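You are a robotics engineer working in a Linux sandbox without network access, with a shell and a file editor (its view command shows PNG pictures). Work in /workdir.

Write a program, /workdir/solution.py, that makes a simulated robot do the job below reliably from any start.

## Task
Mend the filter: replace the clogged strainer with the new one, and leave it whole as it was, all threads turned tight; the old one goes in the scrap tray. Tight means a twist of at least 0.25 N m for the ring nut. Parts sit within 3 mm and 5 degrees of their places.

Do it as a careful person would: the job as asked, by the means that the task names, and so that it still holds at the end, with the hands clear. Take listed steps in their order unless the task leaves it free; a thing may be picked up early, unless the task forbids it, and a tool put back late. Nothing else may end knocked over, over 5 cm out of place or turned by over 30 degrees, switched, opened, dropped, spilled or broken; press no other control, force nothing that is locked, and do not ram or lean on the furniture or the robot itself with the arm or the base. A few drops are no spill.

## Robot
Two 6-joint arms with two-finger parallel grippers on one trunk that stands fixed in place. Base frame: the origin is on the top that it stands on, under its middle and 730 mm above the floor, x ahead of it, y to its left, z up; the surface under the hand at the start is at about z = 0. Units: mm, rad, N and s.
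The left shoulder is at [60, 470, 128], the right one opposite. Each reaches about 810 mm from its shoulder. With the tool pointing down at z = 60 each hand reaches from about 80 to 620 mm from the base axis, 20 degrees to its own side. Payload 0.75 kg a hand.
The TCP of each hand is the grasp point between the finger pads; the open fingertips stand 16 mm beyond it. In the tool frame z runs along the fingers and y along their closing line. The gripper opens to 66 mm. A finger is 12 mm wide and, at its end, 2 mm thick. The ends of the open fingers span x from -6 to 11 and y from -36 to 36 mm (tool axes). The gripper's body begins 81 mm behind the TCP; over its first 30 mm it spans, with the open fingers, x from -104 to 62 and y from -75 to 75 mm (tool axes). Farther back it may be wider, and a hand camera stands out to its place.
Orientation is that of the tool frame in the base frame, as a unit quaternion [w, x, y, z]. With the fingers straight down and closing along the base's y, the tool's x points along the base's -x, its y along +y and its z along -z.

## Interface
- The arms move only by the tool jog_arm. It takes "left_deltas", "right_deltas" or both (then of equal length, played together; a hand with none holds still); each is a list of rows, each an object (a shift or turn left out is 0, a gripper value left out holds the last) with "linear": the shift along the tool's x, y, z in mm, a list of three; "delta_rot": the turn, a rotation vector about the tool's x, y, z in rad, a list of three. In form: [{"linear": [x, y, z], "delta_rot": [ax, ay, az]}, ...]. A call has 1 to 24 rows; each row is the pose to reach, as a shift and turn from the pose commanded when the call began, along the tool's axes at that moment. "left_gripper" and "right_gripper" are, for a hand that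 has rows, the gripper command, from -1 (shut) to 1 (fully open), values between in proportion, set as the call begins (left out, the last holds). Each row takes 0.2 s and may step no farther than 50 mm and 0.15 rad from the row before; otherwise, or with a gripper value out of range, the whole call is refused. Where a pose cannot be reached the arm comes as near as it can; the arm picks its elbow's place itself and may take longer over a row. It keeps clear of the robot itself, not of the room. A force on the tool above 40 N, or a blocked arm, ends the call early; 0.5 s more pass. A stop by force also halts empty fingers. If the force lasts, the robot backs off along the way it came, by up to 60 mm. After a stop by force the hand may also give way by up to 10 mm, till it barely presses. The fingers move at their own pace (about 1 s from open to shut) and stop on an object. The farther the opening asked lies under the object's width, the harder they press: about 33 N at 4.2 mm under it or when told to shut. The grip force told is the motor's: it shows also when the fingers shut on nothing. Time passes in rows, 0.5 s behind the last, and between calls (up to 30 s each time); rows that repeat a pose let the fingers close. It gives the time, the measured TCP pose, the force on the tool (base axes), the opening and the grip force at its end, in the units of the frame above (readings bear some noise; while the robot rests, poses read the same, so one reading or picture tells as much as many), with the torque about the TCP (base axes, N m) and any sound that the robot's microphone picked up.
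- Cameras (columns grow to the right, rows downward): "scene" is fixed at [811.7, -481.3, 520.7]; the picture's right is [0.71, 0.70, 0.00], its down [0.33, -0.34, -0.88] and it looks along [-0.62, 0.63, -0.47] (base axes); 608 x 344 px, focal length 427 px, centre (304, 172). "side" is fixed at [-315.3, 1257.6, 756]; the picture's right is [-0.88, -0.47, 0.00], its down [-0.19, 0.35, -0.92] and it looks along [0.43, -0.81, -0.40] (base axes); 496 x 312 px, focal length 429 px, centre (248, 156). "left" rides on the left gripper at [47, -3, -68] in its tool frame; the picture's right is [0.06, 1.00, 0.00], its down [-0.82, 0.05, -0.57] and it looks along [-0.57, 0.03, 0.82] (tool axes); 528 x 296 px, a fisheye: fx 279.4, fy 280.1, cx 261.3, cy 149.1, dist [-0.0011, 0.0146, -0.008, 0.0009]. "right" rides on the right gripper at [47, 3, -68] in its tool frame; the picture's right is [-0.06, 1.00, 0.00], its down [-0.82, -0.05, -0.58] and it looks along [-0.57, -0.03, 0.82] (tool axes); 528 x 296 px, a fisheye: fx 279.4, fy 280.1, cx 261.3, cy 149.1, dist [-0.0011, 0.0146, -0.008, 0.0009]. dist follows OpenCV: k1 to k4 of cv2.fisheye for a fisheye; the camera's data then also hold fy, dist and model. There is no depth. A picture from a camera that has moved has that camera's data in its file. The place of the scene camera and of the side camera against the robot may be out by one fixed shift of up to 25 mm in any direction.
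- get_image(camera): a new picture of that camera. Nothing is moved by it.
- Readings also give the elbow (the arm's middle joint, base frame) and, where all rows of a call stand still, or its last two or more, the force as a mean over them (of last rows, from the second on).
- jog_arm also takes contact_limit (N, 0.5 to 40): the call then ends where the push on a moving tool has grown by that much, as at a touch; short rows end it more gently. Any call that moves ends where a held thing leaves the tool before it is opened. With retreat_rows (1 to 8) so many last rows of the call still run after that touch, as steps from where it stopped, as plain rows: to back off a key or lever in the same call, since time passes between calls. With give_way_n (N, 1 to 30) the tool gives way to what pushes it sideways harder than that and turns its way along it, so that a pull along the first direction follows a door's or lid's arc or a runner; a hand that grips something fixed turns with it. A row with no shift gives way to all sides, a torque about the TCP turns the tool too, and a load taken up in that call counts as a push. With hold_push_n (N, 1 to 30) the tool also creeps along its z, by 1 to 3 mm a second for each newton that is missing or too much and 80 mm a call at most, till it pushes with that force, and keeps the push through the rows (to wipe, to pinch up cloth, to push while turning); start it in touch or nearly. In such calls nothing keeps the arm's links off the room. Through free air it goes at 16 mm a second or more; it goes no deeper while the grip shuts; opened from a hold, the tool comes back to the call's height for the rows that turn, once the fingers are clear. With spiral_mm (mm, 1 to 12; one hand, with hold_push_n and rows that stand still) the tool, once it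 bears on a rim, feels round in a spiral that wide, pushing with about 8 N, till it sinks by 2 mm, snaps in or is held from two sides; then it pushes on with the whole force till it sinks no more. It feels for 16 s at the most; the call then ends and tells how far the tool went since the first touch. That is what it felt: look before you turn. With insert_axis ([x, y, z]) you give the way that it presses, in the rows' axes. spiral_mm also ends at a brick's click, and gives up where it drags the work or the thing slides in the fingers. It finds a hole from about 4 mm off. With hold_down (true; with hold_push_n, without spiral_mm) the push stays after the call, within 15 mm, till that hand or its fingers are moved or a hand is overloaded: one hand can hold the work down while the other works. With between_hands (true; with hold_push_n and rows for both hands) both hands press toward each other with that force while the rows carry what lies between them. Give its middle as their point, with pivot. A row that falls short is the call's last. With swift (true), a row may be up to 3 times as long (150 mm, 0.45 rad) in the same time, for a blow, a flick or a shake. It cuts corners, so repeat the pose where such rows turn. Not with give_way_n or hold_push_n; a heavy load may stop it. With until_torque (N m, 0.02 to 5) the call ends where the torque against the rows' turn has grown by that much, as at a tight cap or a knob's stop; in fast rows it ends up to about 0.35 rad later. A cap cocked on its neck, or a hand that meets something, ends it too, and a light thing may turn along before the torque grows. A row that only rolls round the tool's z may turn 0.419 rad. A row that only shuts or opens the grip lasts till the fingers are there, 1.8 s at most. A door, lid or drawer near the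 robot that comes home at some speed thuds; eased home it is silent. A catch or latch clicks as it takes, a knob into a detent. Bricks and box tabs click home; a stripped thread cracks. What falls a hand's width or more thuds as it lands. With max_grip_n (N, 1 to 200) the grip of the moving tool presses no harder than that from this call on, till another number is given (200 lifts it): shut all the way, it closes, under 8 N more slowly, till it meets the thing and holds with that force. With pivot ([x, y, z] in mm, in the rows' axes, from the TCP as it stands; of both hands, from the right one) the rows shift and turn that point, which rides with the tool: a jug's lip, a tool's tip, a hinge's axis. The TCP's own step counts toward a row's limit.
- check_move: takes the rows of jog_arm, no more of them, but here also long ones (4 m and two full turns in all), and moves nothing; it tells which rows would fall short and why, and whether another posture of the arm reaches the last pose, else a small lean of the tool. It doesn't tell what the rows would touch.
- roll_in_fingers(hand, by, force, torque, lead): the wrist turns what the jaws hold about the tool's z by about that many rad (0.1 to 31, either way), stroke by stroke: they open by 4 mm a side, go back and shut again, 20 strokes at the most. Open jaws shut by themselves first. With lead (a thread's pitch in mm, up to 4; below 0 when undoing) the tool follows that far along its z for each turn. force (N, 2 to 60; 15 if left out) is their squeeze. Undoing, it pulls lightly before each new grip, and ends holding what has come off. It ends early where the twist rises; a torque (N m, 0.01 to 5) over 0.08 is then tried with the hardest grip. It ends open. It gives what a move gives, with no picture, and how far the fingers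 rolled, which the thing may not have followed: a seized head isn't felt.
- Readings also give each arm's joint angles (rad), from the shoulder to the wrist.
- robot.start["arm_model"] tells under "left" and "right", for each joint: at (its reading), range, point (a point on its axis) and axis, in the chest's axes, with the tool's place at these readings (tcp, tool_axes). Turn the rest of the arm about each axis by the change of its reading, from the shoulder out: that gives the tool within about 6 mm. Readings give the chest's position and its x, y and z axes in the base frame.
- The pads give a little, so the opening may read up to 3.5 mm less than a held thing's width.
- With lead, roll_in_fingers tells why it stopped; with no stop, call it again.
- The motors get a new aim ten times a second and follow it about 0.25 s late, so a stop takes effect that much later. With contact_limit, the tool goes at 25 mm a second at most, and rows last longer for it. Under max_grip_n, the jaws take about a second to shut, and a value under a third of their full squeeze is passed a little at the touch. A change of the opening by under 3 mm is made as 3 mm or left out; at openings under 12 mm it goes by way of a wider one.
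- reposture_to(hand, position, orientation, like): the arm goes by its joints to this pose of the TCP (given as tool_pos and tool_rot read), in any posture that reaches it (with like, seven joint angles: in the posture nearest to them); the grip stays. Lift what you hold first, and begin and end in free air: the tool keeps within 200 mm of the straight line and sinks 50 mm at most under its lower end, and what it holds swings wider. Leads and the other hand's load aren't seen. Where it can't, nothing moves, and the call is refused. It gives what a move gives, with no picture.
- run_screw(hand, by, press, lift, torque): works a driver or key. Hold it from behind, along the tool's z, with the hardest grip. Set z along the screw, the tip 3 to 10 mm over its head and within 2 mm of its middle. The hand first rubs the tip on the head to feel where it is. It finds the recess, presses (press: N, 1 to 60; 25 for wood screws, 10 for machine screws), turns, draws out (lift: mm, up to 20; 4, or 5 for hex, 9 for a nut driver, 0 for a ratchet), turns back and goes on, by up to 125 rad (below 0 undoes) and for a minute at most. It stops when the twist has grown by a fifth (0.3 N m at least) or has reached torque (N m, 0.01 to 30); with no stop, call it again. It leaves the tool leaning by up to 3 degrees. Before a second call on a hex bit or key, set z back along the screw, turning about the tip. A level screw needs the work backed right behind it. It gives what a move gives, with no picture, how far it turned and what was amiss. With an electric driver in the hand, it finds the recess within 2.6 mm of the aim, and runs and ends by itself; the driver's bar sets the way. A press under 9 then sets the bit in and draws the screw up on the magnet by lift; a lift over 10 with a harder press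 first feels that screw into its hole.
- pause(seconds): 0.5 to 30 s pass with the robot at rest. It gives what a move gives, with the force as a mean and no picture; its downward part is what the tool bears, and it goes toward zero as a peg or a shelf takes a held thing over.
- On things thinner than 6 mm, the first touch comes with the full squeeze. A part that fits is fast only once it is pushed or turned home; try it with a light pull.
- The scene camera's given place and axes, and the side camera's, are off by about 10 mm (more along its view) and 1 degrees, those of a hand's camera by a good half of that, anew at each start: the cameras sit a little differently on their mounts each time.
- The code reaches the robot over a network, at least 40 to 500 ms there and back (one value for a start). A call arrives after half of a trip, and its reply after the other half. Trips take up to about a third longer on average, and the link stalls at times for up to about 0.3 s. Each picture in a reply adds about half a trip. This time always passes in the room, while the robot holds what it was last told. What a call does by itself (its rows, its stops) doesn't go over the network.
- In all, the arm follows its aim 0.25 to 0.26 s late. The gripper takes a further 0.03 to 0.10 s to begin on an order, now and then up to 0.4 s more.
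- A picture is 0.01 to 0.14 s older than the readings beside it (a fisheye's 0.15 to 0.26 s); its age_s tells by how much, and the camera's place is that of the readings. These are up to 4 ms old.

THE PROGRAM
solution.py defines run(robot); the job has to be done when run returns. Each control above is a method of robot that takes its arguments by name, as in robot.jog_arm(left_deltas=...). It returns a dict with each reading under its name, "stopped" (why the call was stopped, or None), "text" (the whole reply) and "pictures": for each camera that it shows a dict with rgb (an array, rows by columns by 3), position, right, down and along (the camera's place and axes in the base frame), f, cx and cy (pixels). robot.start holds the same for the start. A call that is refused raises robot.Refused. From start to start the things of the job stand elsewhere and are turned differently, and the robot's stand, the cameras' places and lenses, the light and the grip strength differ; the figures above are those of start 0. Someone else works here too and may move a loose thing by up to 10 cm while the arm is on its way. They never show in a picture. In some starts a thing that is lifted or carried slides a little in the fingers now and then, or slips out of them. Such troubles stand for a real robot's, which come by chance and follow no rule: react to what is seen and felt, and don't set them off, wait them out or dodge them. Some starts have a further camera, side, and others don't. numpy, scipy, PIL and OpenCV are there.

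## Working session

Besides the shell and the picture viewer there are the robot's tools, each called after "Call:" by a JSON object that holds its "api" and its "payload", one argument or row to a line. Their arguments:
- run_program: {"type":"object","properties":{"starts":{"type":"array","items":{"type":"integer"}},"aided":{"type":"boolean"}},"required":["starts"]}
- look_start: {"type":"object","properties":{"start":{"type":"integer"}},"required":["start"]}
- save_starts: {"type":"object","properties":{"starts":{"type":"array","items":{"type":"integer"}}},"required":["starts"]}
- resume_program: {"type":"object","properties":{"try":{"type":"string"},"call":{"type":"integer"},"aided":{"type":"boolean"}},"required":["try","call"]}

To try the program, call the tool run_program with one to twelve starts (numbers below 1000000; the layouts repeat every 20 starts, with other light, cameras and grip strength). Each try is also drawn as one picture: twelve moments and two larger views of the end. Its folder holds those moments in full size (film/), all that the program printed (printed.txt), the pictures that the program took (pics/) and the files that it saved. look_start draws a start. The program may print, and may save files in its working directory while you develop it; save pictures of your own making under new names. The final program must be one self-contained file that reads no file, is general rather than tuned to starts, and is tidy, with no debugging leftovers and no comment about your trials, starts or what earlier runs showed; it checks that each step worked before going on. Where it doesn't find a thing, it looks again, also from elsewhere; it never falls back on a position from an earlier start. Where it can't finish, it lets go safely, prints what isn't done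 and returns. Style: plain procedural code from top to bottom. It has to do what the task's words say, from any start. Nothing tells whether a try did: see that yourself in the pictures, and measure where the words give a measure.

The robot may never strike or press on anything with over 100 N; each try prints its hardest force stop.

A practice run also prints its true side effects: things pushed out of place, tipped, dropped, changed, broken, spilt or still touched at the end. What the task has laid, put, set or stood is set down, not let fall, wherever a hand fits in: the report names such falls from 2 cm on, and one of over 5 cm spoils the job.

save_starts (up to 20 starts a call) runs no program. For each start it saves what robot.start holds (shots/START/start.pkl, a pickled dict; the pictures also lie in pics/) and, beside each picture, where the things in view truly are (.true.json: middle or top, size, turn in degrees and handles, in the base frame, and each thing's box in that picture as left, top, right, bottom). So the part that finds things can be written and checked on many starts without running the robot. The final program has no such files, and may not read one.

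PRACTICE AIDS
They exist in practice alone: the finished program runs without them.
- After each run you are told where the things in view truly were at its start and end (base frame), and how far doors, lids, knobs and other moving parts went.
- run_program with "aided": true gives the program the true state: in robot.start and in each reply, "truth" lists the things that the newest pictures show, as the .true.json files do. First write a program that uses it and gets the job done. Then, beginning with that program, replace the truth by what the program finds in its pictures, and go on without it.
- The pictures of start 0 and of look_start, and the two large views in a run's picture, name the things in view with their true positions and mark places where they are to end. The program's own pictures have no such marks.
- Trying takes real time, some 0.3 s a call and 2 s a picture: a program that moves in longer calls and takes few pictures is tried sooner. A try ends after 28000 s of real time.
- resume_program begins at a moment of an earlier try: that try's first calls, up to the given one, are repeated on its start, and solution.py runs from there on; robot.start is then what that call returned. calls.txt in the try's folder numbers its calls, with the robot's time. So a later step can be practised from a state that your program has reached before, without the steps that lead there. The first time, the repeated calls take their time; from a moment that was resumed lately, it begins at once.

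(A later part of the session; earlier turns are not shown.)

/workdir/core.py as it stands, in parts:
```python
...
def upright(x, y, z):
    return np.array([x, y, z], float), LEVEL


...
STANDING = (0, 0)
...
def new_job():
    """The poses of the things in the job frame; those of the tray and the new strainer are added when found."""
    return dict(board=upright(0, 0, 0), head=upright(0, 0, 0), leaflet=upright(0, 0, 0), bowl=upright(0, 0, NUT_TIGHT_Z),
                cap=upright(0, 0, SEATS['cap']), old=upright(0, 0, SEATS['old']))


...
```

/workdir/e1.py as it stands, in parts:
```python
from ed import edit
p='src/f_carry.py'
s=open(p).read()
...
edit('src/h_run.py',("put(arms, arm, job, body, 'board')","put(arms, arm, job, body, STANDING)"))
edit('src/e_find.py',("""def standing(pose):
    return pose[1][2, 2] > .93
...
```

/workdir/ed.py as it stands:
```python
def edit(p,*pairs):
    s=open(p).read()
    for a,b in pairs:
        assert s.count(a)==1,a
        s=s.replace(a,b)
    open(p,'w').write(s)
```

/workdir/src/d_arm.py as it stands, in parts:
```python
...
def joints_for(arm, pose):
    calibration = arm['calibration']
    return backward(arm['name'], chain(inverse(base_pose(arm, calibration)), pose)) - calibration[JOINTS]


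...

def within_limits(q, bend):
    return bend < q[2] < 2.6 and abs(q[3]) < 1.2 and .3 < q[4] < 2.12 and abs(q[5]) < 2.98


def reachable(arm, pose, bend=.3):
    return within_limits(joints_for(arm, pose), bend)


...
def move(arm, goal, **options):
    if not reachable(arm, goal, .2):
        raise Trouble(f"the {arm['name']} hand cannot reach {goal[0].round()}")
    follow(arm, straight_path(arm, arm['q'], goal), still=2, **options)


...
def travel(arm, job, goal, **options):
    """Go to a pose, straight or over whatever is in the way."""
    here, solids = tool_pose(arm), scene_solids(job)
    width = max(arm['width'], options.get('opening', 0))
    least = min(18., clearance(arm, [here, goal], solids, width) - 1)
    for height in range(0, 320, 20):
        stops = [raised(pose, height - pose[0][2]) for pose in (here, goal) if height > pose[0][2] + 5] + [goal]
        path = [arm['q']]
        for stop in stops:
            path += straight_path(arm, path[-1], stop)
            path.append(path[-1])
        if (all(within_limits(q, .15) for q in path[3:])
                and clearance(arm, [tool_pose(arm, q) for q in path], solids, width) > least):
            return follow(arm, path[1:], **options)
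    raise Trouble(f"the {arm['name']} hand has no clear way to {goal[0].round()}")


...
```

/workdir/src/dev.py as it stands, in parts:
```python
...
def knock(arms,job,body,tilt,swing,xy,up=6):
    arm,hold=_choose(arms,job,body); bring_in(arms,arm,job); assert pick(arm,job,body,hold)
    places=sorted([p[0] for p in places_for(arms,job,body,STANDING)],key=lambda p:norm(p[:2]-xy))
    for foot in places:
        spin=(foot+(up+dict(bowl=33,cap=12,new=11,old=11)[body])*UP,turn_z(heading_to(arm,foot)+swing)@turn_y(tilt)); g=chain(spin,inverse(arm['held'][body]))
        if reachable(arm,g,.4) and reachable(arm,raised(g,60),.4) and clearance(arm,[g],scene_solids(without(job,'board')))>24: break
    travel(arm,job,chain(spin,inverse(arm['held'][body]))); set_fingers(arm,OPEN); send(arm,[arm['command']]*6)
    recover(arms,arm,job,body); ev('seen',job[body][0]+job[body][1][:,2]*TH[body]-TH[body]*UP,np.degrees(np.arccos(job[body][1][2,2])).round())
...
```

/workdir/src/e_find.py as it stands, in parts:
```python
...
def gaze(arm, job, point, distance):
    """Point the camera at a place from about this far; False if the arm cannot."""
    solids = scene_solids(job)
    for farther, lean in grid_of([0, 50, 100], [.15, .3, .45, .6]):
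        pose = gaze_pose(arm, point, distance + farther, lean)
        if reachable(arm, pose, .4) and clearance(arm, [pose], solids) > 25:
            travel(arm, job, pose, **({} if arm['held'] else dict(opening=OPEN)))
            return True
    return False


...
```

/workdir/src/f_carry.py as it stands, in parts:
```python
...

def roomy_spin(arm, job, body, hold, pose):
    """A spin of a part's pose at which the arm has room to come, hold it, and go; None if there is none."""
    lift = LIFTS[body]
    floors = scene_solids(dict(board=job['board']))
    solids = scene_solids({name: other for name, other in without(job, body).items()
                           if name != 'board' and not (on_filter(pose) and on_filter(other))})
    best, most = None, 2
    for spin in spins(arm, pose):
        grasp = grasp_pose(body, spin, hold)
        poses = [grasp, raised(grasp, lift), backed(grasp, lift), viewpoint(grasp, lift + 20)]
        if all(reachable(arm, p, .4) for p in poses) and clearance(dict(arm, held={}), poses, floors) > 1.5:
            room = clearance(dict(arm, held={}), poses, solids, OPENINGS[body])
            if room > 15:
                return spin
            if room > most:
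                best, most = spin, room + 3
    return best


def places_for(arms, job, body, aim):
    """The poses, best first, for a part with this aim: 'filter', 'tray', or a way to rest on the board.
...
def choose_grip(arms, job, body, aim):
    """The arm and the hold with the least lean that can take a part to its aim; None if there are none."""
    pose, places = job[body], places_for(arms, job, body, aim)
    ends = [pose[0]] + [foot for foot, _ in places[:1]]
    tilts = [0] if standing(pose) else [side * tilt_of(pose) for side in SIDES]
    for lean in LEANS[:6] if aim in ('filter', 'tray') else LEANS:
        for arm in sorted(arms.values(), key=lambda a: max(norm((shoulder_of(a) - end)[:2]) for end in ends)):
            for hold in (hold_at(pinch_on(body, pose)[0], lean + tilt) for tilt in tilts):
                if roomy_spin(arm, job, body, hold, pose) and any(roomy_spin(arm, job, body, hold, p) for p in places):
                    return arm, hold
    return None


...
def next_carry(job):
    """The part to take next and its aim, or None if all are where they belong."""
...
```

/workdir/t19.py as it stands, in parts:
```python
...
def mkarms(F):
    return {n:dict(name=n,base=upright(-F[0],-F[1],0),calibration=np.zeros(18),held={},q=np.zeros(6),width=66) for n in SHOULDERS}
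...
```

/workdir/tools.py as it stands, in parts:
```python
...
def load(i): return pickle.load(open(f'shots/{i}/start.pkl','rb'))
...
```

Call:
{"api": "run_program", "payload": {
  "starts": [75,62,63,65,66,67],
  "aided": true
}}

```text
start 75: the program ran to its end; ended at 615 s after 439 calls; force stops 0; side effects: none; picture: runs/021_start75/film.png
truly, at the start (base frame, mm): strainer middle [321.0, 186.0, 40.0], turned 142.0 degrees; swirl cap middle [275.0, -30.0, 132.0], turned -90.0 degrees; filter bowl middle [275.0, -30.0, 109.0], turned -90.0 degrees; ring nut middle [275.0, -30.0, 67.0], turned -90.0 degrees; clogged strainer middle [275.0, -30.0, 101.0], turned -90.0 degrees; scrap tray top [315.0, -245.0, 16.0], turned -90.0 degrees; scrap tray middle [315.0, -245.0, 26.0], turned -90.0 degrees; filter head middle [275.0, -30.0, 49.0], turned -90.0 degrees; water filter job board middle [255.0, -30.0, 10.0], turned -90.0 degrees; leaflet middle [541.0, -37.0, 133.0], turned -91.0 degrees
truly, at the end (base frame, mm): strainer middle [275.0, -30.0, 101.0], turned 124.0 degrees; swirl cap middle [275.0, -30.0, 132.0], turned -89.0 degrees; filter bowl middle [275.0, -31.0, 109.0], turned -92.0 degrees; ring nut middle [275.0, -30.0, 67.0], turned -154.0 degrees; clogged strainer middle [317.0, -244.0, 44.0], turned -113.0 degrees; scrap tray top [315.0, -245.0, 16.0], turned -90.0 degrees; scrap tray middle [315.0, -245.0, 26.0], turned -90.0 degrees; filter head middle [275.0, -30.0, 49.0], turned -90.0 degrees; water filter job board middle [255.0, -30.0, 10.0], turned -90.0 degrees
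6 carries; #281 slid bowl [ 1.0  2.4 -0.6]; #430 tight True 0.62 M0.49 in 20.88

start 62: the program ran to its end; ended at 595 s after 489 calls; force stops 0; side effects: none; picture: runs/021_start62/film.png
truly, at the start (base frame, mm): strainer middle [296.0, 11.0, 40.0], turned -52.0 degrees; swirl cap middle [375.0, 70.0, 132.0], turned -90.0 degrees; filter bowl middle [375.0, 70.0, 109.0], turned -90.0 degrees; ring nut middle [375.0, 70.0, 67.0], turned -90.0 degrees; clogged strainer middle [375.0, 70.0, 101.0], turned -90.0 degrees; scrap tray top [415.0, -145.0, 16.0], turned -90.0 degrees; filter head middle [375.0, 70.0, 49.0], turned -90.0 degrees; scrap tray middle [415.0, -145.0, 26.0], turned -90.0 degrees; water filter job board middle [355.0, 70.0, 10.0], turned -90.0 degrees; leaflet middle [637.0, 70.0, 133.0], turned -90.0 degrees
truly, at the end (base frame, mm): strainer middle [375.0, 69.0, 101.0], turned -39.0 degrees; swirl cap middle [375.0, 69.0, 132.0], turned -70.0 degrees; filter bowl middle [375.0, 70.0, 109.0], turned -93.0 degrees; ring nut middle [375.0, 70.0, 67.0], turned -167.0 degrees; clogged strainer middle [416.0, -143.0, 44.0], turned -80.0 degrees; scrap tray top [415.0, -145.0, 16.0], turned -90.0 degrees; scrap tray middle [415.0, -145.0, 26.0], turned -90.0 degrees; filter head middle [375.0, 70.0, 49.0], turned -90.0 degrees; water filter job board middle [355.0, 70.0, 10.0], turned -90.0 degrees
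6 carries; #480 tight True 0.62 M0.55 in 20.75

start 63: the program ran to its end; ended at 773 s after 530 calls; force stops 0; side effects: none; picture: runs/021_start63/film.png
truly, at the start (base frame, mm): strainer middle [299.0, 14.0, 40.0], turned -103.0 degrees; swirl cap middle [375.0, 70.0, 132.0], turned -90.0 degrees; filter bowl middle [375.0, 70.0, 109.0], turned -90.0 degrees; ring nut middle [375.0, 70.0, 67.0], turned -90.0 degrees; clogged strainer middle [375.0, 70.0, 101.0], turned -90.0 degrees; scrap tray top [415.0, -145.0, 16.0], turned -90.0 degrees; filter head middle [375.0, 70.0, 49.0], turned -90.0 degrees; scrap tray middle [415.0, -145.0, 26.0], turned -90.0 degrees; water filter job board middle [355.0, 70.0, 10.0], turned -90.0 degrees; leaflet middle [637.0, 70.0, 133.0], turned -90.0 degrees
truly, at the end (base frame, mm): strainer middle [375.0, 70.0, 101.0], turned -93.0 degrees; swirl cap middle [375.0, 70.0, 132.0], turned -66.0 degrees; filter bowl middle [375.0, 71.0, 109.0], turned -135.0 degrees; ring nut middle [375.0, 70.0, 67.0], turned -9.0 degrees; clogged strainer middle [416.0, -143.0, 44.0], turned -90.0 degrees; scrap tray top [415.0, -145.0, 16.0], turned -90.0 degrees; scrap tray middle [415.0, -145.0, 26.0], turned -90.0 degrees; filter head middle [375.0, 70.0, 49.0], turned -90.0 degrees; water filter job board middle [355.0, 70.0, 10.0], turned -90.0 degrees
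6 carries; #521 tight True 0.68 M0.63 in 25.22

start 65: the program ran to its end; ended at 567 s after 462 calls; force stops 0; side effects: none; picture: runs/021_start65/film.png
truly, at the start (base frame, mm): strainer middle [242.0, 124.0, 40.0], turned -46.0 degrees; swirl cap middle [275.0, -30.0, 132.0], turned -90.0 degrees; filter bowl middle [275.0, -30.0, 109.0], turned -90.0 degrees; ring nut middle [275.0, -30.0, 67.0], turned -90.0 degrees; clogged strainer middle [275.0, -30.0, 101.0], turned -90.0 degrees; scrap tray top [315.0, -245.0, 16.0], turned -90.0 degrees; filter head middle [275.0, -30.0, 49.0], turned -90.0 degrees; scrap tray middle [315.0, -245.0, 26.0], turned -90.0 degrees; water filter job board middle [255.0, -30.0, 10.0], turned -90.0 degrees; leaflet middle [543.0, -20.0, 133.0], turned -90.0 degrees
truly, at the end (base frame, mm): strainer middle [275.0, -30.0, 101.0], turned -51.0 degrees; swirl cap middle [275.0, -29.0, 132.0], turned -92.0 degrees; filter bowl middle [274.0, -31.0, 109.0], turned -90.0 degrees; ring nut middle [275.0, -30.0, 67.0], turned -152.0 degrees; clogged strainer middle [317.0, -244.0, 44.0], turned -114.0 degrees; scrap tray top [315.0, -245.0, 16.0], turned -90.0 degrees; scrap tray middle [315.0, -245.0, 26.0], turned -90.0 degrees; filter head middle [275.0, -30.0, 49.0], turned -90.0 degrees; water filter job board middle [255.0, -30.0, 10.0], turned -90.0 degrees
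6 carries; #453 tight True 0.68 M0.58 in 20.84

start 66: the program ran to its end; ended at 601 s after 432 calls; force stops 0; side effects: none; picture: runs/021_start66/film.png
truly, at the start (base frame, mm): strainer middle [364.0, 204.0, 40.0], turned -144.0 degrees; swirl cap middle [325.0, 20.0, 132.0], turned -90.0 degrees; filter bowl middle [325.0, 20.0, 109.0], turned -90.0 degrees; ring nut middle [325.0, 20.0, 67.0], turned -90.0 degrees; clogged strainer middle [325.0, 20.0, 101.0], turned -90.0 degrees; scrap tray top [365.0, -195.0, 16.0], turned -90.0 degrees; scrap tray middle [365.0, -195.0, 26.0], turned -90.0 degrees; filter head middle [325.0, 20.0, 49.0], turned -90.0 degrees; water filter job board middle [305.0, 20.0, 10.0], turned -90.0 degrees; leaflet middle [587.0, 20.0, 133.0], turned -90.0 degrees
truly, at the end (base frame, mm): strainer middle [326.0, 19.0, 101.0], turned -163.0 degrees; swirl cap middle [326.0, 19.0, 132.0], turned -82.0 degrees; filter bowl middle [326.0, 19.0, 109.0], turned -89.0 degrees; ring nut middle [326.0, 19.0, 67.0], turned -109.0 degrees; clogged strainer middle [365.0, -196.0, 44.0], turned -110.0 degrees; scrap tray top [365.0, -195.0, 16.0], turned -90.0 degrees; scrap tray middle [365.0, -195.0, 26.0], turned -90.0 degrees; filter head middle [326.0, 19.0, 49.0], turned -90.0 degrees; water filter job board middle [305.0, 20.0, 10.0], turned -90.0 degrees
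7 carries; #145 slid cap [ 0.0  0.1 -3.8]; #238 MOVED cap [-138.0   38.0] [-155.0  -25.0] since 237; #239 nopick cap; #243 found cap 2; #423 tight True 0.68 M0.56 in 20.01

start 67: the program ran to its end; ended at 1245 s after 904 calls; force stops 0; side effects: none; picture: runs/021_start67/film.png
truly, at the start (base frame, mm): strainer middle [397.0, 154.0, 40.0], turned 137.0 degrees; swirl cap middle [375.0, 20.0, 132.0], turned -90.0 degrees; filter bowl middle [375.0, 20.0, 109.0], turned -90.0 degrees; ring nut middle [375.0, 20.0, 67.0], turned -90.0 degrees; clogged strainer middle [375.0, 20.0, 101.0], turned -90.0 degrees; scrap tray top [415.0, -195.0, 16.0], turned -90.0 degrees; scrap tray middle [415.0, -195.0, 26.0], turned -90.0 degrees; filter head middle [375.0, 20.0, 49.0], turned -90.0 degrees; water filter job board middle [355.0, 20.0, 10.0], turned -90.0 degrees; leaflet middle [637.0, 20.0, 133.0], turned -90.0 degrees
truly, at the end (base frame, mm): strainer middle [375.0, 20.0, 101.0], turned 125.0 degrees; swirl cap middle [375.0, 19.0, 132.0], turned -89.0 degrees; filter bowl middle [276.0, 179.0, 54.0], turned -97.0 degrees; ring nut middle [276.0, 178.0, 23.0], turned -67.0 degrees; clogged strainer middle [417.0, -194.0, 44.0], turned -109.0 degrees; scrap tray top [415.0, -195.0, 16.0], turned -90.0 degrees; scrap tray middle [415.0, -195.0, 26.0], turned -90.0 degrees; filter head middle [375.0, 20.0, 49.0], turned -90.0 degrees; water filter job board middle [355.0, 20.0, 10.0], turned -90.0 degrees
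Stopped: the parts do not get where they belong.  Not done: put the clogged strainer in the scrap tray and refit the filter with the new one; tighten the ring nut
24 carries; #887 slid bowl [ 1.6 -3.2  0.4]
```

```bash
cd /workdir/runs/021_start67; grep -n -E "CARRY|spot|put|EVENT|find|hold" log.txt | cut -c1-200 | sed -n 1,95p
```

```text
15:#14 find tray [   0 -160]
18:#16 spot tray True [  41.5 -214.9    9.7] tray[  40.0 -215.0   12.0] y-90 t0
21:#18 spot tray True [  41.0 -214.4   10.4] tray[  40.0 -215.0   12.0] y-90 t0
22:#18 find new [  0 160]
26:#21 spot new True [ 21.8 134.3  12.6] new[ 22.0 134.0  12.5] y137 t0
29:#23 spot new True [ 21.9 134.7  12.1] new[ 22.0 134.0  12.5] y137 t0
67:#79 spot bowl True [-0.3  0.5 63.4] bowl[ 0.0  0.0 63.6] y-46 t0
72:#79 CARRY bowl (0, 0)
76:#81 spot bowl True [-0.4  0.8 63.1] bowl[ 0.0  0.0 63.6] y-46 t0
79:#83 spot bowl True [-0.5  0.7 63.4] bowl[ 0.0  0.0 63.6] y-46 t0
88:#91 spot bowl True [-0.5  0.7 63.7] bowl[ 0.0  0.0 63.6] y-46 t0
129:#132 hold bowl prior [ -0.8   1.7 150.5] [0.1 0.1] seen (array([ -1.0,   1.4, 150.3]), array([-0.5,  1.2])) bowl[ -1.0   0.0 150.6] y-47 t1
132:#134 hold bowl prior [-99.8 161.9 101.6] [-0.3  0.3] seen (array([-99.7, 161.2, 101.6]), array([-1.2,  1.6])) bowl[-99.0 161.0 101.6] y-44 t2
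141:#142 put bowl -0.5964955876047426 bowl[-98.0 157.0  12.6] y-44 t0
145:#147 spot bowl True [-98.4 158.4  12.5] bowl[-98.0 157.0  12.6] y-44 t0
147:#147 CARRY cap (0, 0)
151:#149 spot cap True [ -0.1   0.0 120.4] cap[  0.0   0.0 120.0] y-90 t0
154:#151 spot cap True [  0.1  -0.1 120.4] cap[  0.0   0.0 120.0] y-90 t0
158:#154 spot cap True [  0.2  -0.4 120.2] cap[  0.0   0.0 120.0] y-90 t0
172:#168 hold cap prior [  0.7  -0.3 146.2] [-1.4  2.1] seen (array([  0.8,  -0.4, 146.4]), array([-1.0,  1.7])) cap[  0.0   0.0 146.0] y-90 t0
175:#170 hold cap prior [-140.3   36.8   40.2] [-0.0  0.2] seen (array([-140.3,   36.6,   39.8]), array([ 0.1, -0.3])) cap[-140.0   37.0   40.0] y-119 t2
183:#177 put cap -0.5985404617601944 cap[-140.0   39.0   12.0] y-118 t1
187:#182 spot cap True [-139.5   38.2   11.9] cap[-139.0   38.0   12.0] y-118 t0
189:#182 CARRY old tray
194:#187 spot old True [-0.4 -0.4 73.9] old[ 0.0  0.0 73.5] y-90 t0
197:#189 spot old True [-0.3 -0.1 73.8] old[ 0.0  0.0 73.5] y-90 t0
210:#201 spot old True [-0.1 -0.1 73.3] old[ 0.0  0.0 73.5] y-90 t0
222:#213 hold old prior [  0.3  -0.5 116.0] [0.5 0.6] seen (array([  0.7,   0.1, 115.2]), array([1.5, 2.2])) old[  1.0   0.0 115.5] y-90 t0
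225:#215 hold old prior [  41.1 -214.1   53.8] [0.2 0.1] seen (array([  41.3, -214.1,   53.9]), array([-0.4, -0.2])) old[  40.0 -215.0   54.5] y-109 t2
226:#215 spot tray True [  40.0 -215.2   11.0] tray[  40.0 -215.0   12.0] y-90 t0
235:#223 put old -1.2159872302185732 old[  42.0 -214.0   15.5] y-109 t0
239:#228 spot old True [  42.0 -213.9   15.7] old[  42.0 -213.0   16.5] y-109 t0
241:#228 CARRY new filter
246:#231 spot new True [ 21.4 134.8  12.3] new[ 22.0 134.0  12.5] y137 t0
249:#233 spot new True [ 21.6 134.9  12.2] new[ 22.0 134.0  12.5] y137 t0
257:#240 spot new True [ 21.7 135.0  12.2] new[ 22.0 134.0  12.5] y137 t0
266:#249 hold new prior [ 21.3 134.4  54.1] [0.1 0.2] seen (array([ 21.9, 133.9,  54.5]), array([-0.5,  0.8])) new[ 22.0 133.0  54.5] y137 t0
269:#251 hold new prior [ -0.3  -0.4 117.1] [-0.7  0.4] seen (array([ -0.4,  -0.3, 117.2]), array([-0.7,  0.3])) new[  0.0  -1.0 116.5] y125 t0
282:#263 put new 0.49319976771836593 new[ 0.0 -1.0 73.5] y125 t0
286:#268 spot new True [-0.3 -0.1 73.8] new[ 0.0  0.0 73.5] y125 t0
288:#268 CARRY cap filter
292:#270 spot cap True [-139.1   38.1   11.4] cap[-139.0   38.0   12.0] y-118 t0
295:#272 spot cap True [-139.5   38.5   12.0] cap[-139.0   38.0   12.0] y-118 t0
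308:#284 spot cap True [-139.6   38.1   11.9] cap[-139.0   38.0   12.0] y-118 t0
317:#293 hold cap prior [-138.8   37.9   40.3] [0.1 0.1] seen (array([-138.7,   37.5,   40.0]), array([0.0, 0.5])) cap[-138.0   38.0   41.0] y-118 t0
320:#295 hold cap prior [  0.2   0.8 152.5] [-0.2  0.6] seen (array([  0.0,   1.0, 152.8]), array([-0.1,  0.4])) cap[  0.0   1.0 153.0] y-89 t0
329:#303 put cap 0.12407082446250683 cap[  0.0  -1.0 120.0] y-89 t0
333:#308 spot cap True [  0.1  -0.7 120.4] cap[  0.0  -1.0 120.0] y-89 t0
335:#308 CARRY bowl filter
339:#310 spot bowl True [-98.6 158.2  12.5] bowl[-98.0 157.0  12.6] y-44 t0
342:#312 spot bowl True [-98.6 158.5  12.4] bowl[-98.0 157.0  12.6] y-44 t0
346:#315 spot bowl True [-98.8 158.6  12.0] bowl[-98.0 157.0  12.6] y-44 t0
354:#323 hold bowl prior [-98.0 158.3  99.1] [ 0.1 -0.2] seen (array([-98.0, 158.2,  98.6]), array([-1.4,  1.7])) bowl[-97.0 157.0  99.6] y-44 t0
357:#325 hold bowl prior [-100.4  161.5  101.6] [-0.2  0.5] seen (array([-100.4,  161.4,  101.5]), array([-0.6,  1.0])) bowl[-99.0 160.0 102.6] y-45 t2
366:#333 put bowl -0.2589534708427692 bowl[-98.0 157.0  12.6] y-45 t0
370:#338 spot bowl True [-98.3 158.0  12.1] bowl[-98.0 157.0  12.6] y-45 t0
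372:#338 CARRY bowl filter
376:#340 spot bowl True [-98.7 158.4  12.3] bowl[-98.0 157.0  12.6] y-45 t0
379:#342 spot bowl True [-98.5 158.4  12.3] bowl[-98.0 157.0  12.6] y-45 t0
385:#347 spot bowl True [-98.6 158.4  11.9] bowl[-98.0 157.0  12.6] y-45 t0
394:#356 hold bowl prior [-97.9 158.6  99.0] [-0.3 -0.3] seen (array([-97.6, 157.2,  98.4]), array([-2.3,  2.6])) bowl[-97.0 156.0  99.6] y-45 t1
397:#358 hold bowl prior [-99.7 159.8 101.5] [-0.4  0.5] seen (array([-100.2,  159.3,  101.4]), array([-0.6,  1.1])) bowl[-100.0  158.0  102.6] y-46 t3
407:#367 put bowl -0.35753715770325556 bowl[-98.0 157.0  12.6] y-46 t0
411:#372 spot bowl True [-98.1 158.3  12.4] bowl[-98.0 157.0  12.6] y-46 t0
413:#372 CARRY bowl filter
417:#374 spot bowl True [-98.0 158.4  12.3] bowl[-98.0 157.0  12.6] y-46 t0
420:#376 spot bowl True [-98.4 158.5  12.3] bowl[-98.0 157.0  12.6] y-46 t0
430:#385 spot bowl True [-97.9 158.8  11.8] bowl[-98.0 157.0  12.6] y-46 t0
439:#394 hold bowl prior [-98.1 159.5  98.8] [0.2 0.1] seen (array([-97.0, 159.1,  98.3]), array([-1.6,  2.2])) bowl[-97.0 158.0  99.6] y-47 t0
442:#396 hold bowl prior [-99.8 160.0 101.9] [-0.1  0.2] seen (array([-99.3, 160.3, 102.1]), array([-0.3,  0.3])) bowl[-99.0 159.0 102.6] y-48 t2
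450:#403 put bowl -0.4043218089154905 bowl[-98.0 156.0  12.6] y-49 t0
454:#408 spot bowl True [-98.3 157.6  12.5] bowl[-98.0 156.0  12.6] y-49 t0
456:#408 CARRY bowl filter
460:#410 spot bowl True [-98.3 157.8  12.4] bowl[-98.0 156.0  12.6] y-49 t0
463:#412 spot bowl True [-98.2 157.9  12.6] bowl[-98.0 156.0  12.6] y-49 t0
468:#416 spot bowl True [-98.1 158.1  11.9] bowl[-98.0 156.0  12.6] y-49 t0
476:#424 hold bowl prior [-99.2 158.5  98.7] [-0.2 -0.2] seen (array([-98.2, 157.5,  98.3]), array([-1.6,  1.6])) bowl[-98.0 156.0  99.6] y-51 t0
479:#426 hold bowl prior [-100.6  159.1  101.9] [-0.0  0.3] seen (array([-100.4,  159.1,  102.0]), array([-0.3,  0.6])) bowl[-100.0  158.0  102.6] y-50 t2
488:#434 put bowl -0.3266923977737619 bowl[-99.0 157.0  12.6] y-51 t0
492:#439 spot bowl True [-99.1 158.4  12.6] bowl[-99.0 157.0  12.6] y-51 t0
494:#439 CARRY bowl filter
498:#441 spot bowl True [-99.4 158.2  12.5] bowl[-99.0 157.0  12.6] y-51 t0
501:#443 spot bowl True [-99.3 158.3  12.3] bowl[-99.0 157.0  12.6] y-51 t0
505:#446 spot bowl True [-99.2 158.5  11.9] bowl[-99.0 157.0  12.6] y-51 t0
513:#454 hold bowl prior [-99.4 159.1  99.1] [-0.1 -0.2] seen (array([-98.2, 158.0,  98.7]), array([-1.6,  1.6])) bowl[-98.0 156.0  99.6] y-50 t0
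516:#456 hold bowl prior [-100.5  159.4  101.9] [-0.1  0.4] seen (array([-100.2,  159.5,  101.9]), array([-0.3,  0.6])) bowl[-100.0  158.0  102.6] y-51 t2
524:#463 put bowl 0.24038485766836715 bowl[-99.0 157.0  12.6] y-50 t0
528:#468 spot bowl True [-99.1 158.8  12.5] bowl[-99.0 157.0  12.6] y-50 t0
530:#468 CARRY bowl filter
534:#470 spot bowl True [-99.2 158.9  12.6] bowl[-99.0 157.0  12.6] y-50 t0
537:#472 spot bowl True [-99.2 158.7  12.5] bowl[-99.0 157.0  12.6] y-50 t0
541:#475 spot bowl True [-99.3 159.1  11.6] bowl[-99.0 157.0  12.6] y-50 t0
548:#482 hold bowl prior [-99.4 159.3  99.1] [ 0.1 -0.1] seen (array([-97.9, 157.4,  99.4]), array([-1.4,  1.8])) bowl[-98.0 156.0 100.6] y-50 t0
551:#484 hold bowl prior [-99.9 159.6 102.6] [-0.5  0.5] seen (array([-99.8, 159.6, 102.5]), array([-0.7,  0.7])) bowl[-99.0 158.0 102.6] y-50 t1
559:#491 put bowl -0.2593466550106811 bowl[-98.0 157.0  12.6] y-51 t0
```

```bash
cd /workdir/runs/021_start63; grep -E "^#[0-9]+ (in|unscrewed|nut_height)" log.txt | cut -c1-190 | awk 'NR<8 || NR%3==0' | sed -e 's/lag \[[^]]*\]//' | head -60; cd ../021_start75;  grep -E "^#[0-9]+ (in|unscrewed|nut_height)" log.txt | cut -c1-220 | tail -12
```

```text
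#47 unscrewed q5 -2.59  M -0.07 at [-0.1 -0.2 85.8] w 55.4 bowl[ 0.0  0.0 58.6] y-155 t0 glass[ 0.0  0.0 67.0] y-90 t0
#52 unscrewed q5 -2.59  M -0.06 at [-0.5  0.3 85.5] w 55.4 bowl[ 0.0  0.0 60.6] y142 t0 glass[ 0.0  0.0 67.0] y-90 t0
#59 unscrewed q5 -2.59  M -0.05 at [-0.9  0.0 88.1] w 55.4 bowl[-1.0  1.0 62.6] y81 t0 glass[-1.0  1.0 67.0] y-90 t0
#64 unscrewed q5 -2.59  M -0.05 at [-0.6  0.5 87.6] w 55.4 bowl[ 0.0  1.0 64.6] y20 t2 glass[-1.0  1.0 67.0] y-90 t0
#71 unscrewed q5 -2.59  M -0.03 at [-0.5  0.1 91.3] w 55.8 bowl[ 0.0  1.0 64.6] y-42 t3 glass[ 0.0  0.0 67.0] y-90 t0
#77 nut_height 63.533373104997914 bowl[ 0.0  0.0 63.6] y-42 t0
#384 in 0.87 q5 -1.73  M 0.02 at [ 0.6  0.1 93.0] w 55.8 bowl[ 0.0  0.0 64.6] y-61 t0 glass[ 0.0  0.0 67.0] y-94 t0
#386 in 2.61 q5 0.01  M -0.04 at [ 1.5 -1.0 93.5] w 55.8 bowl[ 1.0 -1.0 65.6] y-161 t1 glass[ 1.0 -1.0 67.0] y-95 t0
#389 in 5.22 q5 2.62  M 0.01 at [ 1.1 -1.3 94.2] w 55.8 bowl[ 1.0 -1.0 66.6] y49 t1 glass[ 1.0 -1.0 67.0] y-134 t0
#399 in 7.83 q5 -0.00  M 0.09 at [ 0.6 -0.8 88.5] w 56.1 bowl[ 0.0 -1.0 62.6] y-90 t0 glass[ 0.0  0.0 67.0] y-134 t0
#402 in 10.44 q5 2.61  M 0.06 at [ 1.1 -0.6 87.6] w 56.1 bowl[ 1.0 -1.0 61.6] y119 t0 glass[ 0.0  0.0 67.0] y-134 t0
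#412 in 13.05 q5 0.00  M 0.05 at [ 1.4 -1.7 84.7] w 56.4 bowl[ 0.0 -1.0 60.6] y-30 t0 glass[ 0.0  0.0 67.0] y-134 t0
#415 in 13.44 q5 0.39  M 0.06 at [ 1.0 -1.8 84.4] w 56.4 bowl[ 0.0 -1.0 60.6] y-53 t0 glass[ 0.0  0.0 67.0] y-134 t0
#418 in 13.83 q5 0.78  M 0.04 at [ 0.6 -1.6 84.0] w 56.1 bowl[ 0.0 -1.0 60.6] y-75 t0 glass[ 0.0 -1.0 67.0] y-134 t0
#421 in 14.22 q5 1.18  M 0.08 at [ 0.4 -1.4 83.7] w 56.1 bowl[ 1.0 -1.0 60.6] y-98 t0 glass[ 0.0 -1.0 67.0] y-134 t0
#424 in 14.61 q5 1.56  M 0.04 at [ 0.3 -1.2 83.5] w 56.1 bowl[ 1.0 -1.0 60.6] y-120 t0 glass[ 0.0 -1.0 67.0] y-134 t0
#427 in 15.00 q5 1.95  M 0.09 at [ 0.3 -0.9 83.4] w 56.1 bowl[ 1.0 -1.0 60.6] y-143 t0 glass[ 0.0 -1.0 67.0] y-134 t0
#430 in 15.39 q5 2.34  M 0.04 at [ 0.3 -0.8 83.1] w 56.1 bowl[ 1.0 -1.0 60.6] y-165 t0 glass[ 0.0 -1.0 67.0] y-134 t0
#440 in 15.78 q5 -2.48  M 0.08 at [ 1.3 -0.8 83.6] w 56.4 bowl[ 1.0 -1.0 59.6] y173 t0 glass[ 0.0 -1.0 67.0] y-134 t0
#443 in 16.17 q5 -2.09  M 0.11 at [ 1.4 -0.9 83.0] w 56.4 bowl[ 1.0 -1.0 59.6] y151 t0 glass[ 0.0 -1.0 67.0] y-134 t0
#446 in 16.56 q5 -1.70  M 0.07 at [ 1.5 -1.0 82.8] w 56.4 bowl[ 1.0 -1.0 59.6] y128 t0 glass[ 0.0 -1.0 67.0] y-134 t0
#449 in 16.95 q5 -1.31  M 0.03 at [ 1.5 -1.1 82.6] w 56.4 bowl[ 1.0 -1.0 59.6] y106 t0 glass[ 1.0 -1.0 67.0] y-134 t0
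#452 in 17.34 q5 -0.92  M 0.11 at [ 1.6 -1.2 82.5] w 56.4 bowl[ 1.0 -1.0 59.6] y83 t0 glass[ 1.0 -1.0 67.0] y-134 t0
#455 in 17.73 q5 -0.53  M 0.00 at [ 1.2 -1.3 82.3] w 56.4 bowl[ 1.0 -1.0 59.6] y60 t0 glass[ 1.0 -1.0 67.0] y-134 t0
#458 in 18.12 q5 -0.14  M 0.07 at [ 1.0 -1.4 82.0] w 56.1 bowl[ 1.0 -1.0 59.6] y38 t0 glass[ 1.0 -1.0 67.0] y-134 t0
#461 in 18.51 q5 0.25  M 0.12 at [ 1.1 -1.3 81.7] w 56.1 bowl[ 1.0 -1.0 59.6] y15 t0 glass[ 1.0 -1.0 67.0] y-134 t0
#464 in 18.90 q5 0.64  M 0.13 at [ 1.1 -1.3 81.4] w 56.1 bowl[ 1.0 -1.0 58.6] y-7 t0 glass[ 1.0 -1.0 67.0] y-134 t0
#467 in 19.29 q5 1.04  M 0.12 at [ 1.2 -1.1 80.9] w 56.1 bowl[ 1.0 -1.0 58.6] y-30 t0 glass[ 1.0 -1.0 67.0] y-134 t0
#470 in 19.68 q5 1.42  M 0.06 at [ 1.1 -1.0 80.8] w 55.8 bowl[ 1.0 -1.0 58.6] y-53 t0 glass[ 1.0 -1.0 67.0] y-134 t0
#473 in 20.07 q5 1.81  M 0.03 at [ 1.1 -0.9 80.6] w 55.8 bowl[ 1.0 -1.0 58.6] y-75 t0 glass[ 1.0 -1.0 67.0] y-134 t0
#476 in 20.46 q5 2.20  M 0.06 at [ 1.2 -0.9 80.5] w 55.8 bowl[ 1.0 -1.0 58.6] y-98 t0 glass[ 1.0 -1.0 67.0] y-134 t0
#479 in 20.85 q5 2.59  M 0.05 at [ 1.2 -1.1 80.1] w 55.8 bowl[ 1.0 -1.0 58.6] y-120 t0 glass[ 1.0 -1.0 67.0] y-134 t0
#489 in 21.24 q5 -2.22  M 0.09 at [ 1.7  1.7 82.3] w 56.8 bowl[ 1.0 -1.0 58.6] y-141 t0 glass[ 0.0  0.0 67.0] y-134 t0
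#492 in 21.63 q5 -1.83  M 0.09 at [ 2.5  1.2 82.3] w 56.8 bowl[ 0.0 -1.0 58.6] y-164 t0 glass[ 0.0  0.0 67.0] y-134 t0
#495 in 22.02 q5 -1.44  M 0.10 at [ 2.5  0.9 82.2] w 56.8 bowl[ 0.0  0.0 57.6] y173 t0 glass[ 0.0  0.0 67.0] y-134 t0
#498 in 22.41 q5 -1.05  M 0.09 at [ 2.6  0.2 82.3] w 56.8 bowl[ 0.0  0.0 57.6] y151 t0 glass[-1.0  0.0 67.0] y-134 t0
#501 in 22.80 q5 -0.66  M 0.08 at [ 2.7 -0.7 81.9] w 56.8 bowl[ 0.0  0.0 57.6] y128 t0 glass[-1.0  1.0 67.0] y-134 t0
#504 in 23.19 q5 -0.26  M 0.07 at [ 2.0 -1.5 81.9] w 56.8 bowl[ 0.0  0.0 57.6] y105 t0 glass[-1.0  1.0 67.0] y-134 t0
#507 in 23.58 q5 0.12  M 0.09 at [ 1.6 -2.1 82.1] w 56.8 bowl[ 0.0  0.0 57.6] y83 t0 glass[-1.0  1.0 67.0] y-134 t0
#510 in 23.97 q5 0.51  M 0.06 at [ 0.2 -2.4 81.8] w 56.4 bowl[ 0.0  0.0 57.6] y61 t0 glass[-1.0  1.0 67.0] y-134 t0
#513 in 24.36 q5 0.90  M 0.05 at [-0.2 -2.2 82.0] w 56.4 bowl[ 0.0  0.0 57.6] y38 t0 glass[ 0.0  1.0 67.0] y-134 t0
#516 in 24.75 q5 1.30  M 0.08 at [-1.5 -2.2 82.0] w 56.4 bowl[ 0.0  0.0 57.6] y15 t0 glass[-1.0  1.0 67.0] y-134 t0
#519 in 25.14 q5 1.65  M 0.45 at [-1.5 -1.5 82.0] w 56.4 bowl[ 0.0  0.0 56.6] y-5 t0 glass[ 0.0  1.0 67.0] y-134 t0
#527 nut_height 57.02167394053124 bowl[ 0.0  0.0 56.6] y-9 t0
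#420 in 19.94 q5 1.68 lag [-0.1  9.5 -2.4 -2.4 -1.1  8.7] M -0.01 at [ 0.5  0.6 82.8] w 55.4 bowl[ 0.0  0.0 57.6] y-103 t0 glass[ 0.0  0.0 67.0] y-91 t0
#421 in 20.07 q5 1.81 lag [-0.5  8.8 -0.9 -1.2 -3.3 13.3] M 0.00 at [ 0.5  0.5 82.8] w 55.4 bowl[ 0.0  0.0 57.6] y-111 t0 glass[ 0.0  0.0 67.0] y-91 t0
#422 in 20.20 q5 1.94 lag [-0.8  9.2 -1.6 -0.9 -2.7 10.3] M -0.01 at [ 0.4  0.5 82.8] w 55.4 bowl[ 0.0  0.0 57.6] y-118 t0 glass[ 0.0  0.0 67.0] y-91 t0
#423 in 20.33 q5 2.07 lag [-0.1  7.7  0.5 -2.7 -5.3 13.3] M 0.05 at [ 0.4  0.5 82.7] w 55.4 bowl[ 0.0  0.0 57.6] y-125 t0 glass[ 0.0  0.0 67.0] y-91 t0
#424 in 20.46 q5 2.20 lag [-0.0  7.7  0.4 -2.9 -5.2 14.4] M 0.09 at [ 0.4  0.5 82.7] w 55.4 bowl[ 0.0  0.0 57.6] y-133 t0 glass[ 0.0  0.0 67.0] y-91 t0
#425 in 20.59 q5 2.33 lag [-0.7  8.0  0.0 -1.4 -5.3 15.1] M 0.15 at [ 0.3  0.4 82.7] w 55.4 bowl[ 0.0  0.0 57.6] y-140 t0 glass[ 0.0  0.0 67.0] y-91 t0
#426 in 20.72 q5 2.44 lag [ 0.3  7.8  0.2 -3.9 -5.6 31.0] M 0.31 at [ 0.3  0.4 82.7] w 55.4 bowl[ 0.0  0.0 56.6] y-147 t0 glass[ 0.0  0.0 67.0] y-91 t0
#427 in 20.76 q5 2.47 lag [-0.3  8.3 -0.5 -2.4 -4.8 38.8] M 0.36 at [ 0.3  0.4 82.7] w 55.4 bowl[ 0.0  0.0 56.6] y-149 t0 glass[ 0.0  0.0 67.0] y-91 t0
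#428 in 20.80 q5 2.50 lag [-0.1  8.8 -1.8 -2.9 -3.1 49.5] M 0.40 at [ 0.3  0.4 82.6] w 55.4 bowl[ 0.0  0.0 56.6] y-151 t0 glass[ 0.0  0.0 67.0] y-91 t0
#429 in 20.84 q5 2.53 lag [-0.2  9.4 -2.8 -3.4 -1.7 58.3] M 0.46 at [ 0.2  0.5 82.6] w 55.4 bowl[ 0.0  0.0 56.6] y-152 t0 glass[ 0.0  0.0 67.0] y-92 t0
#430 in 20.88 q5 2.57 lag [ 0.4 10.3 -4.3 -4.4 -1.8 63.8] M 0.49 at [ 0.1  0.0 82.6] w 55.4 bowl[ 0.0  0.0 56.6] y-154 t0 glass[ 0.0 -1.0 67.0] y-92 t0
#436 nut_height 57.36810920196777 bowl[ 0.0  0.0 56.6] y-154 t0
```

```bash
cd /workdir; cat > e2.py <<'E'
from ed import edit
edit('src/d_arm.py',
("""def within_limits(q, bend):
    return bend < q[2] < 2.6 and abs(q[3]) < 1.2 and .3 < q[4] < 2.12 and abs(q[5]) < 2.98


def reachable(arm, pose, bend=.3):
    return within_limits(joints_for(arm, pose), bend)
""","""def within_limits(q, spare):
    \"\"\"Whether the joints are inside their ranges by this much; a nearly straight elbow needs more.\"\"\"
    return (.15 + 5 * spare < q[2] < 2.62 - spare and abs(q[3]) < 1.25 - spare
            and .25 + spare < q[4] < 2.16 - spare and abs(q[5]) < 3.02 - spare)


def reachable(arm, pose, spare=.03):
    return within_limits(joints_for(arm, pose), spare)
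"""),
("reachable(arm, goal, .2)","reachable(arm, goal, .01)"),
("within_limits(q, .15)","within_limits(q, 0)"))
edit('src/e_find.py',("reachable(arm, pose, .4)","reachable(arm, pose, .05)"))
edit('src/f_carry.py',
("def roomy_spin(arm, job, body, hold, pose):","def roomy_spin(arm, job, body, hold, pose, spare=.03):"),
("reachable(arm, p, .4)","reachable(arm, p, spare)"),
("""                if roomy_spin(arm, job, body, hold, pose) and any(roomy_spin(arm, job, body, hold, p) for p in places):
""","""                if all(any(roomy_spin(arm, job, body, hold, p, .07) for p in poses) for poses in ([pose], places)):
"""))
E
python3 e2.py; sed -i 's/reachable(arm,g,.4) and reachable(arm,raised(g,60),.4)/reachable(arm,g,.05) and reachable(arm,raised(g,60),.05)/' src/dev.py; ./build.sh x9.py; python3 - <<'E'
import pickle
s=pickle.load(open('/workdir/shots/0/start.pkl','rb'))
for k,v in s['arm_model']['left'].items():
    print(k, v if k!='joints' else [j['range'] for j in v])
E
cat > t25.py <<'E'
from t19 import *
def lean(r): return 'none' if r is None else r[0]['name'][0]+str(round(np.degrees(np.arctan2(-r[1][1][0,2],-r[1][1][2,2]))))
for fx in (275,325,375):
  for fy in (-80,-30,20,70):
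    arms=mkarms((fx,fy)); job=new_job(); job['tray']=upright(40,-215,12); job['new']=upright(20,150,12); job['bowl']=upright(0,0,63.7); out=[]
    while next_carry(job):
        body,aim=next_carry(job); r=choose_grip(arms,job,body,aim); out.append(body+':'+lean(r))
        if r is None: break
        job[body]=next(filter(None,(roomy_spin(r[0],job,body,r[1],p) for p in places_for(arms,job,body,aim))))
        if aim==STANDING: out.append(str(job[body][0][:2]))
    print(fx,fy,*out)
E
python3 t25.py
```

```text
at [0.88942, 0.21223, 0.00017, 1.16885, 0.0007, 1.77552, 0.88488]
range [[-3.05433, 3.05433], [-1.81514, 1.22173], [0.0, 0.0], [0.03491, 3.10669], [-3.05433, 3.05433], [-1.8326, 2.19911], [-3.05433, 3.05433]]
point [[60.0, 470.0, -48.0], [60.0, 470.0, 0.0], [60.0, 470.0, 0.0], [136.5, 375.7, 280.8], [260.2, 223.2, 318.5], [322.0, 146.9, 337.4], [321.0, 148.0, 232.7]]
axis [[0.0, 0.0, -1.0], [0.7767, 0.6298, 0.0], [0.0, 0.0, 0.0], [0.7767, 0.6298, 0.0], [-0.6185, 0.7628, -0.1887], [0.7768, 0.6297, -0.0007], [0.0098, -0.0111, 0.9999]]
slides [False, False, False, False, False, False, False]
tcp [320.1, 149.1, 137.7]
tool_axes [[-1.0, 0.0039, 0.0091], [0.004, 0.9999, 0.011], [-0.009, 0.0111, -0.9999]]
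275 -80 bowl:r10 [-100. -160.] cap:r10 [-140.  -40.] old:r10 new:r10 cap:r10 bowl:r10
275 -30 bowl:r10 [-100. -160.] cap:r10 [-140.  -40.] old:r10 new:l10 cap:r10 bowl:r10
275 20 bowl:l10 [-100.  200.] cap:l10 [-140.   80.] old:r10 new:l10 cap:l10 bowl:l10
275 70 bowl:l10 [-100.  200.] cap:l10 [-140.   80.] old:r15 new:l10 cap:l10 bowl:l10
325 -80 bowl:r10 [-100. -160.] cap:r10 [-140.  -40.] old:r10 new:r15 cap:r10 bowl:r10
325 -30 bowl:r10 [-100. -160.] cap:r10 [-140.  -40.] old:r10 new:l10 cap:r10 bowl:r10
325 20 bowl:l10 [-100.  200.] cap:l10 [-140.   80.] old:r10 new:l10 cap:l10 bowl:l10
325 70 bowl:l10 [-140.  120.] cap:l10 [-140.  240.] old:r20 new:l10 cap:l10 bowl:l10
375 -80 bowl:r10 [-140. -120.] cap:r10 [-140. -240.] old:r10 new:r25 cap:r10 bowl:r10
375 -30 bowl:r10 [-100. -160.] cap:r10 [-140.  -40.] old:r10 new:l15 cap:r10 bowl:r10
375 20 bowl:l10 [-140.  120.] cap:l10 [-140.  240.] old:r15 new:l10 cap:l10 bowl:l10
375 70 bowl:l10 [-140.  120.] cap:l10 [-140.  240.] old:r25 new:l10 cap:l10 bowl:l10
```

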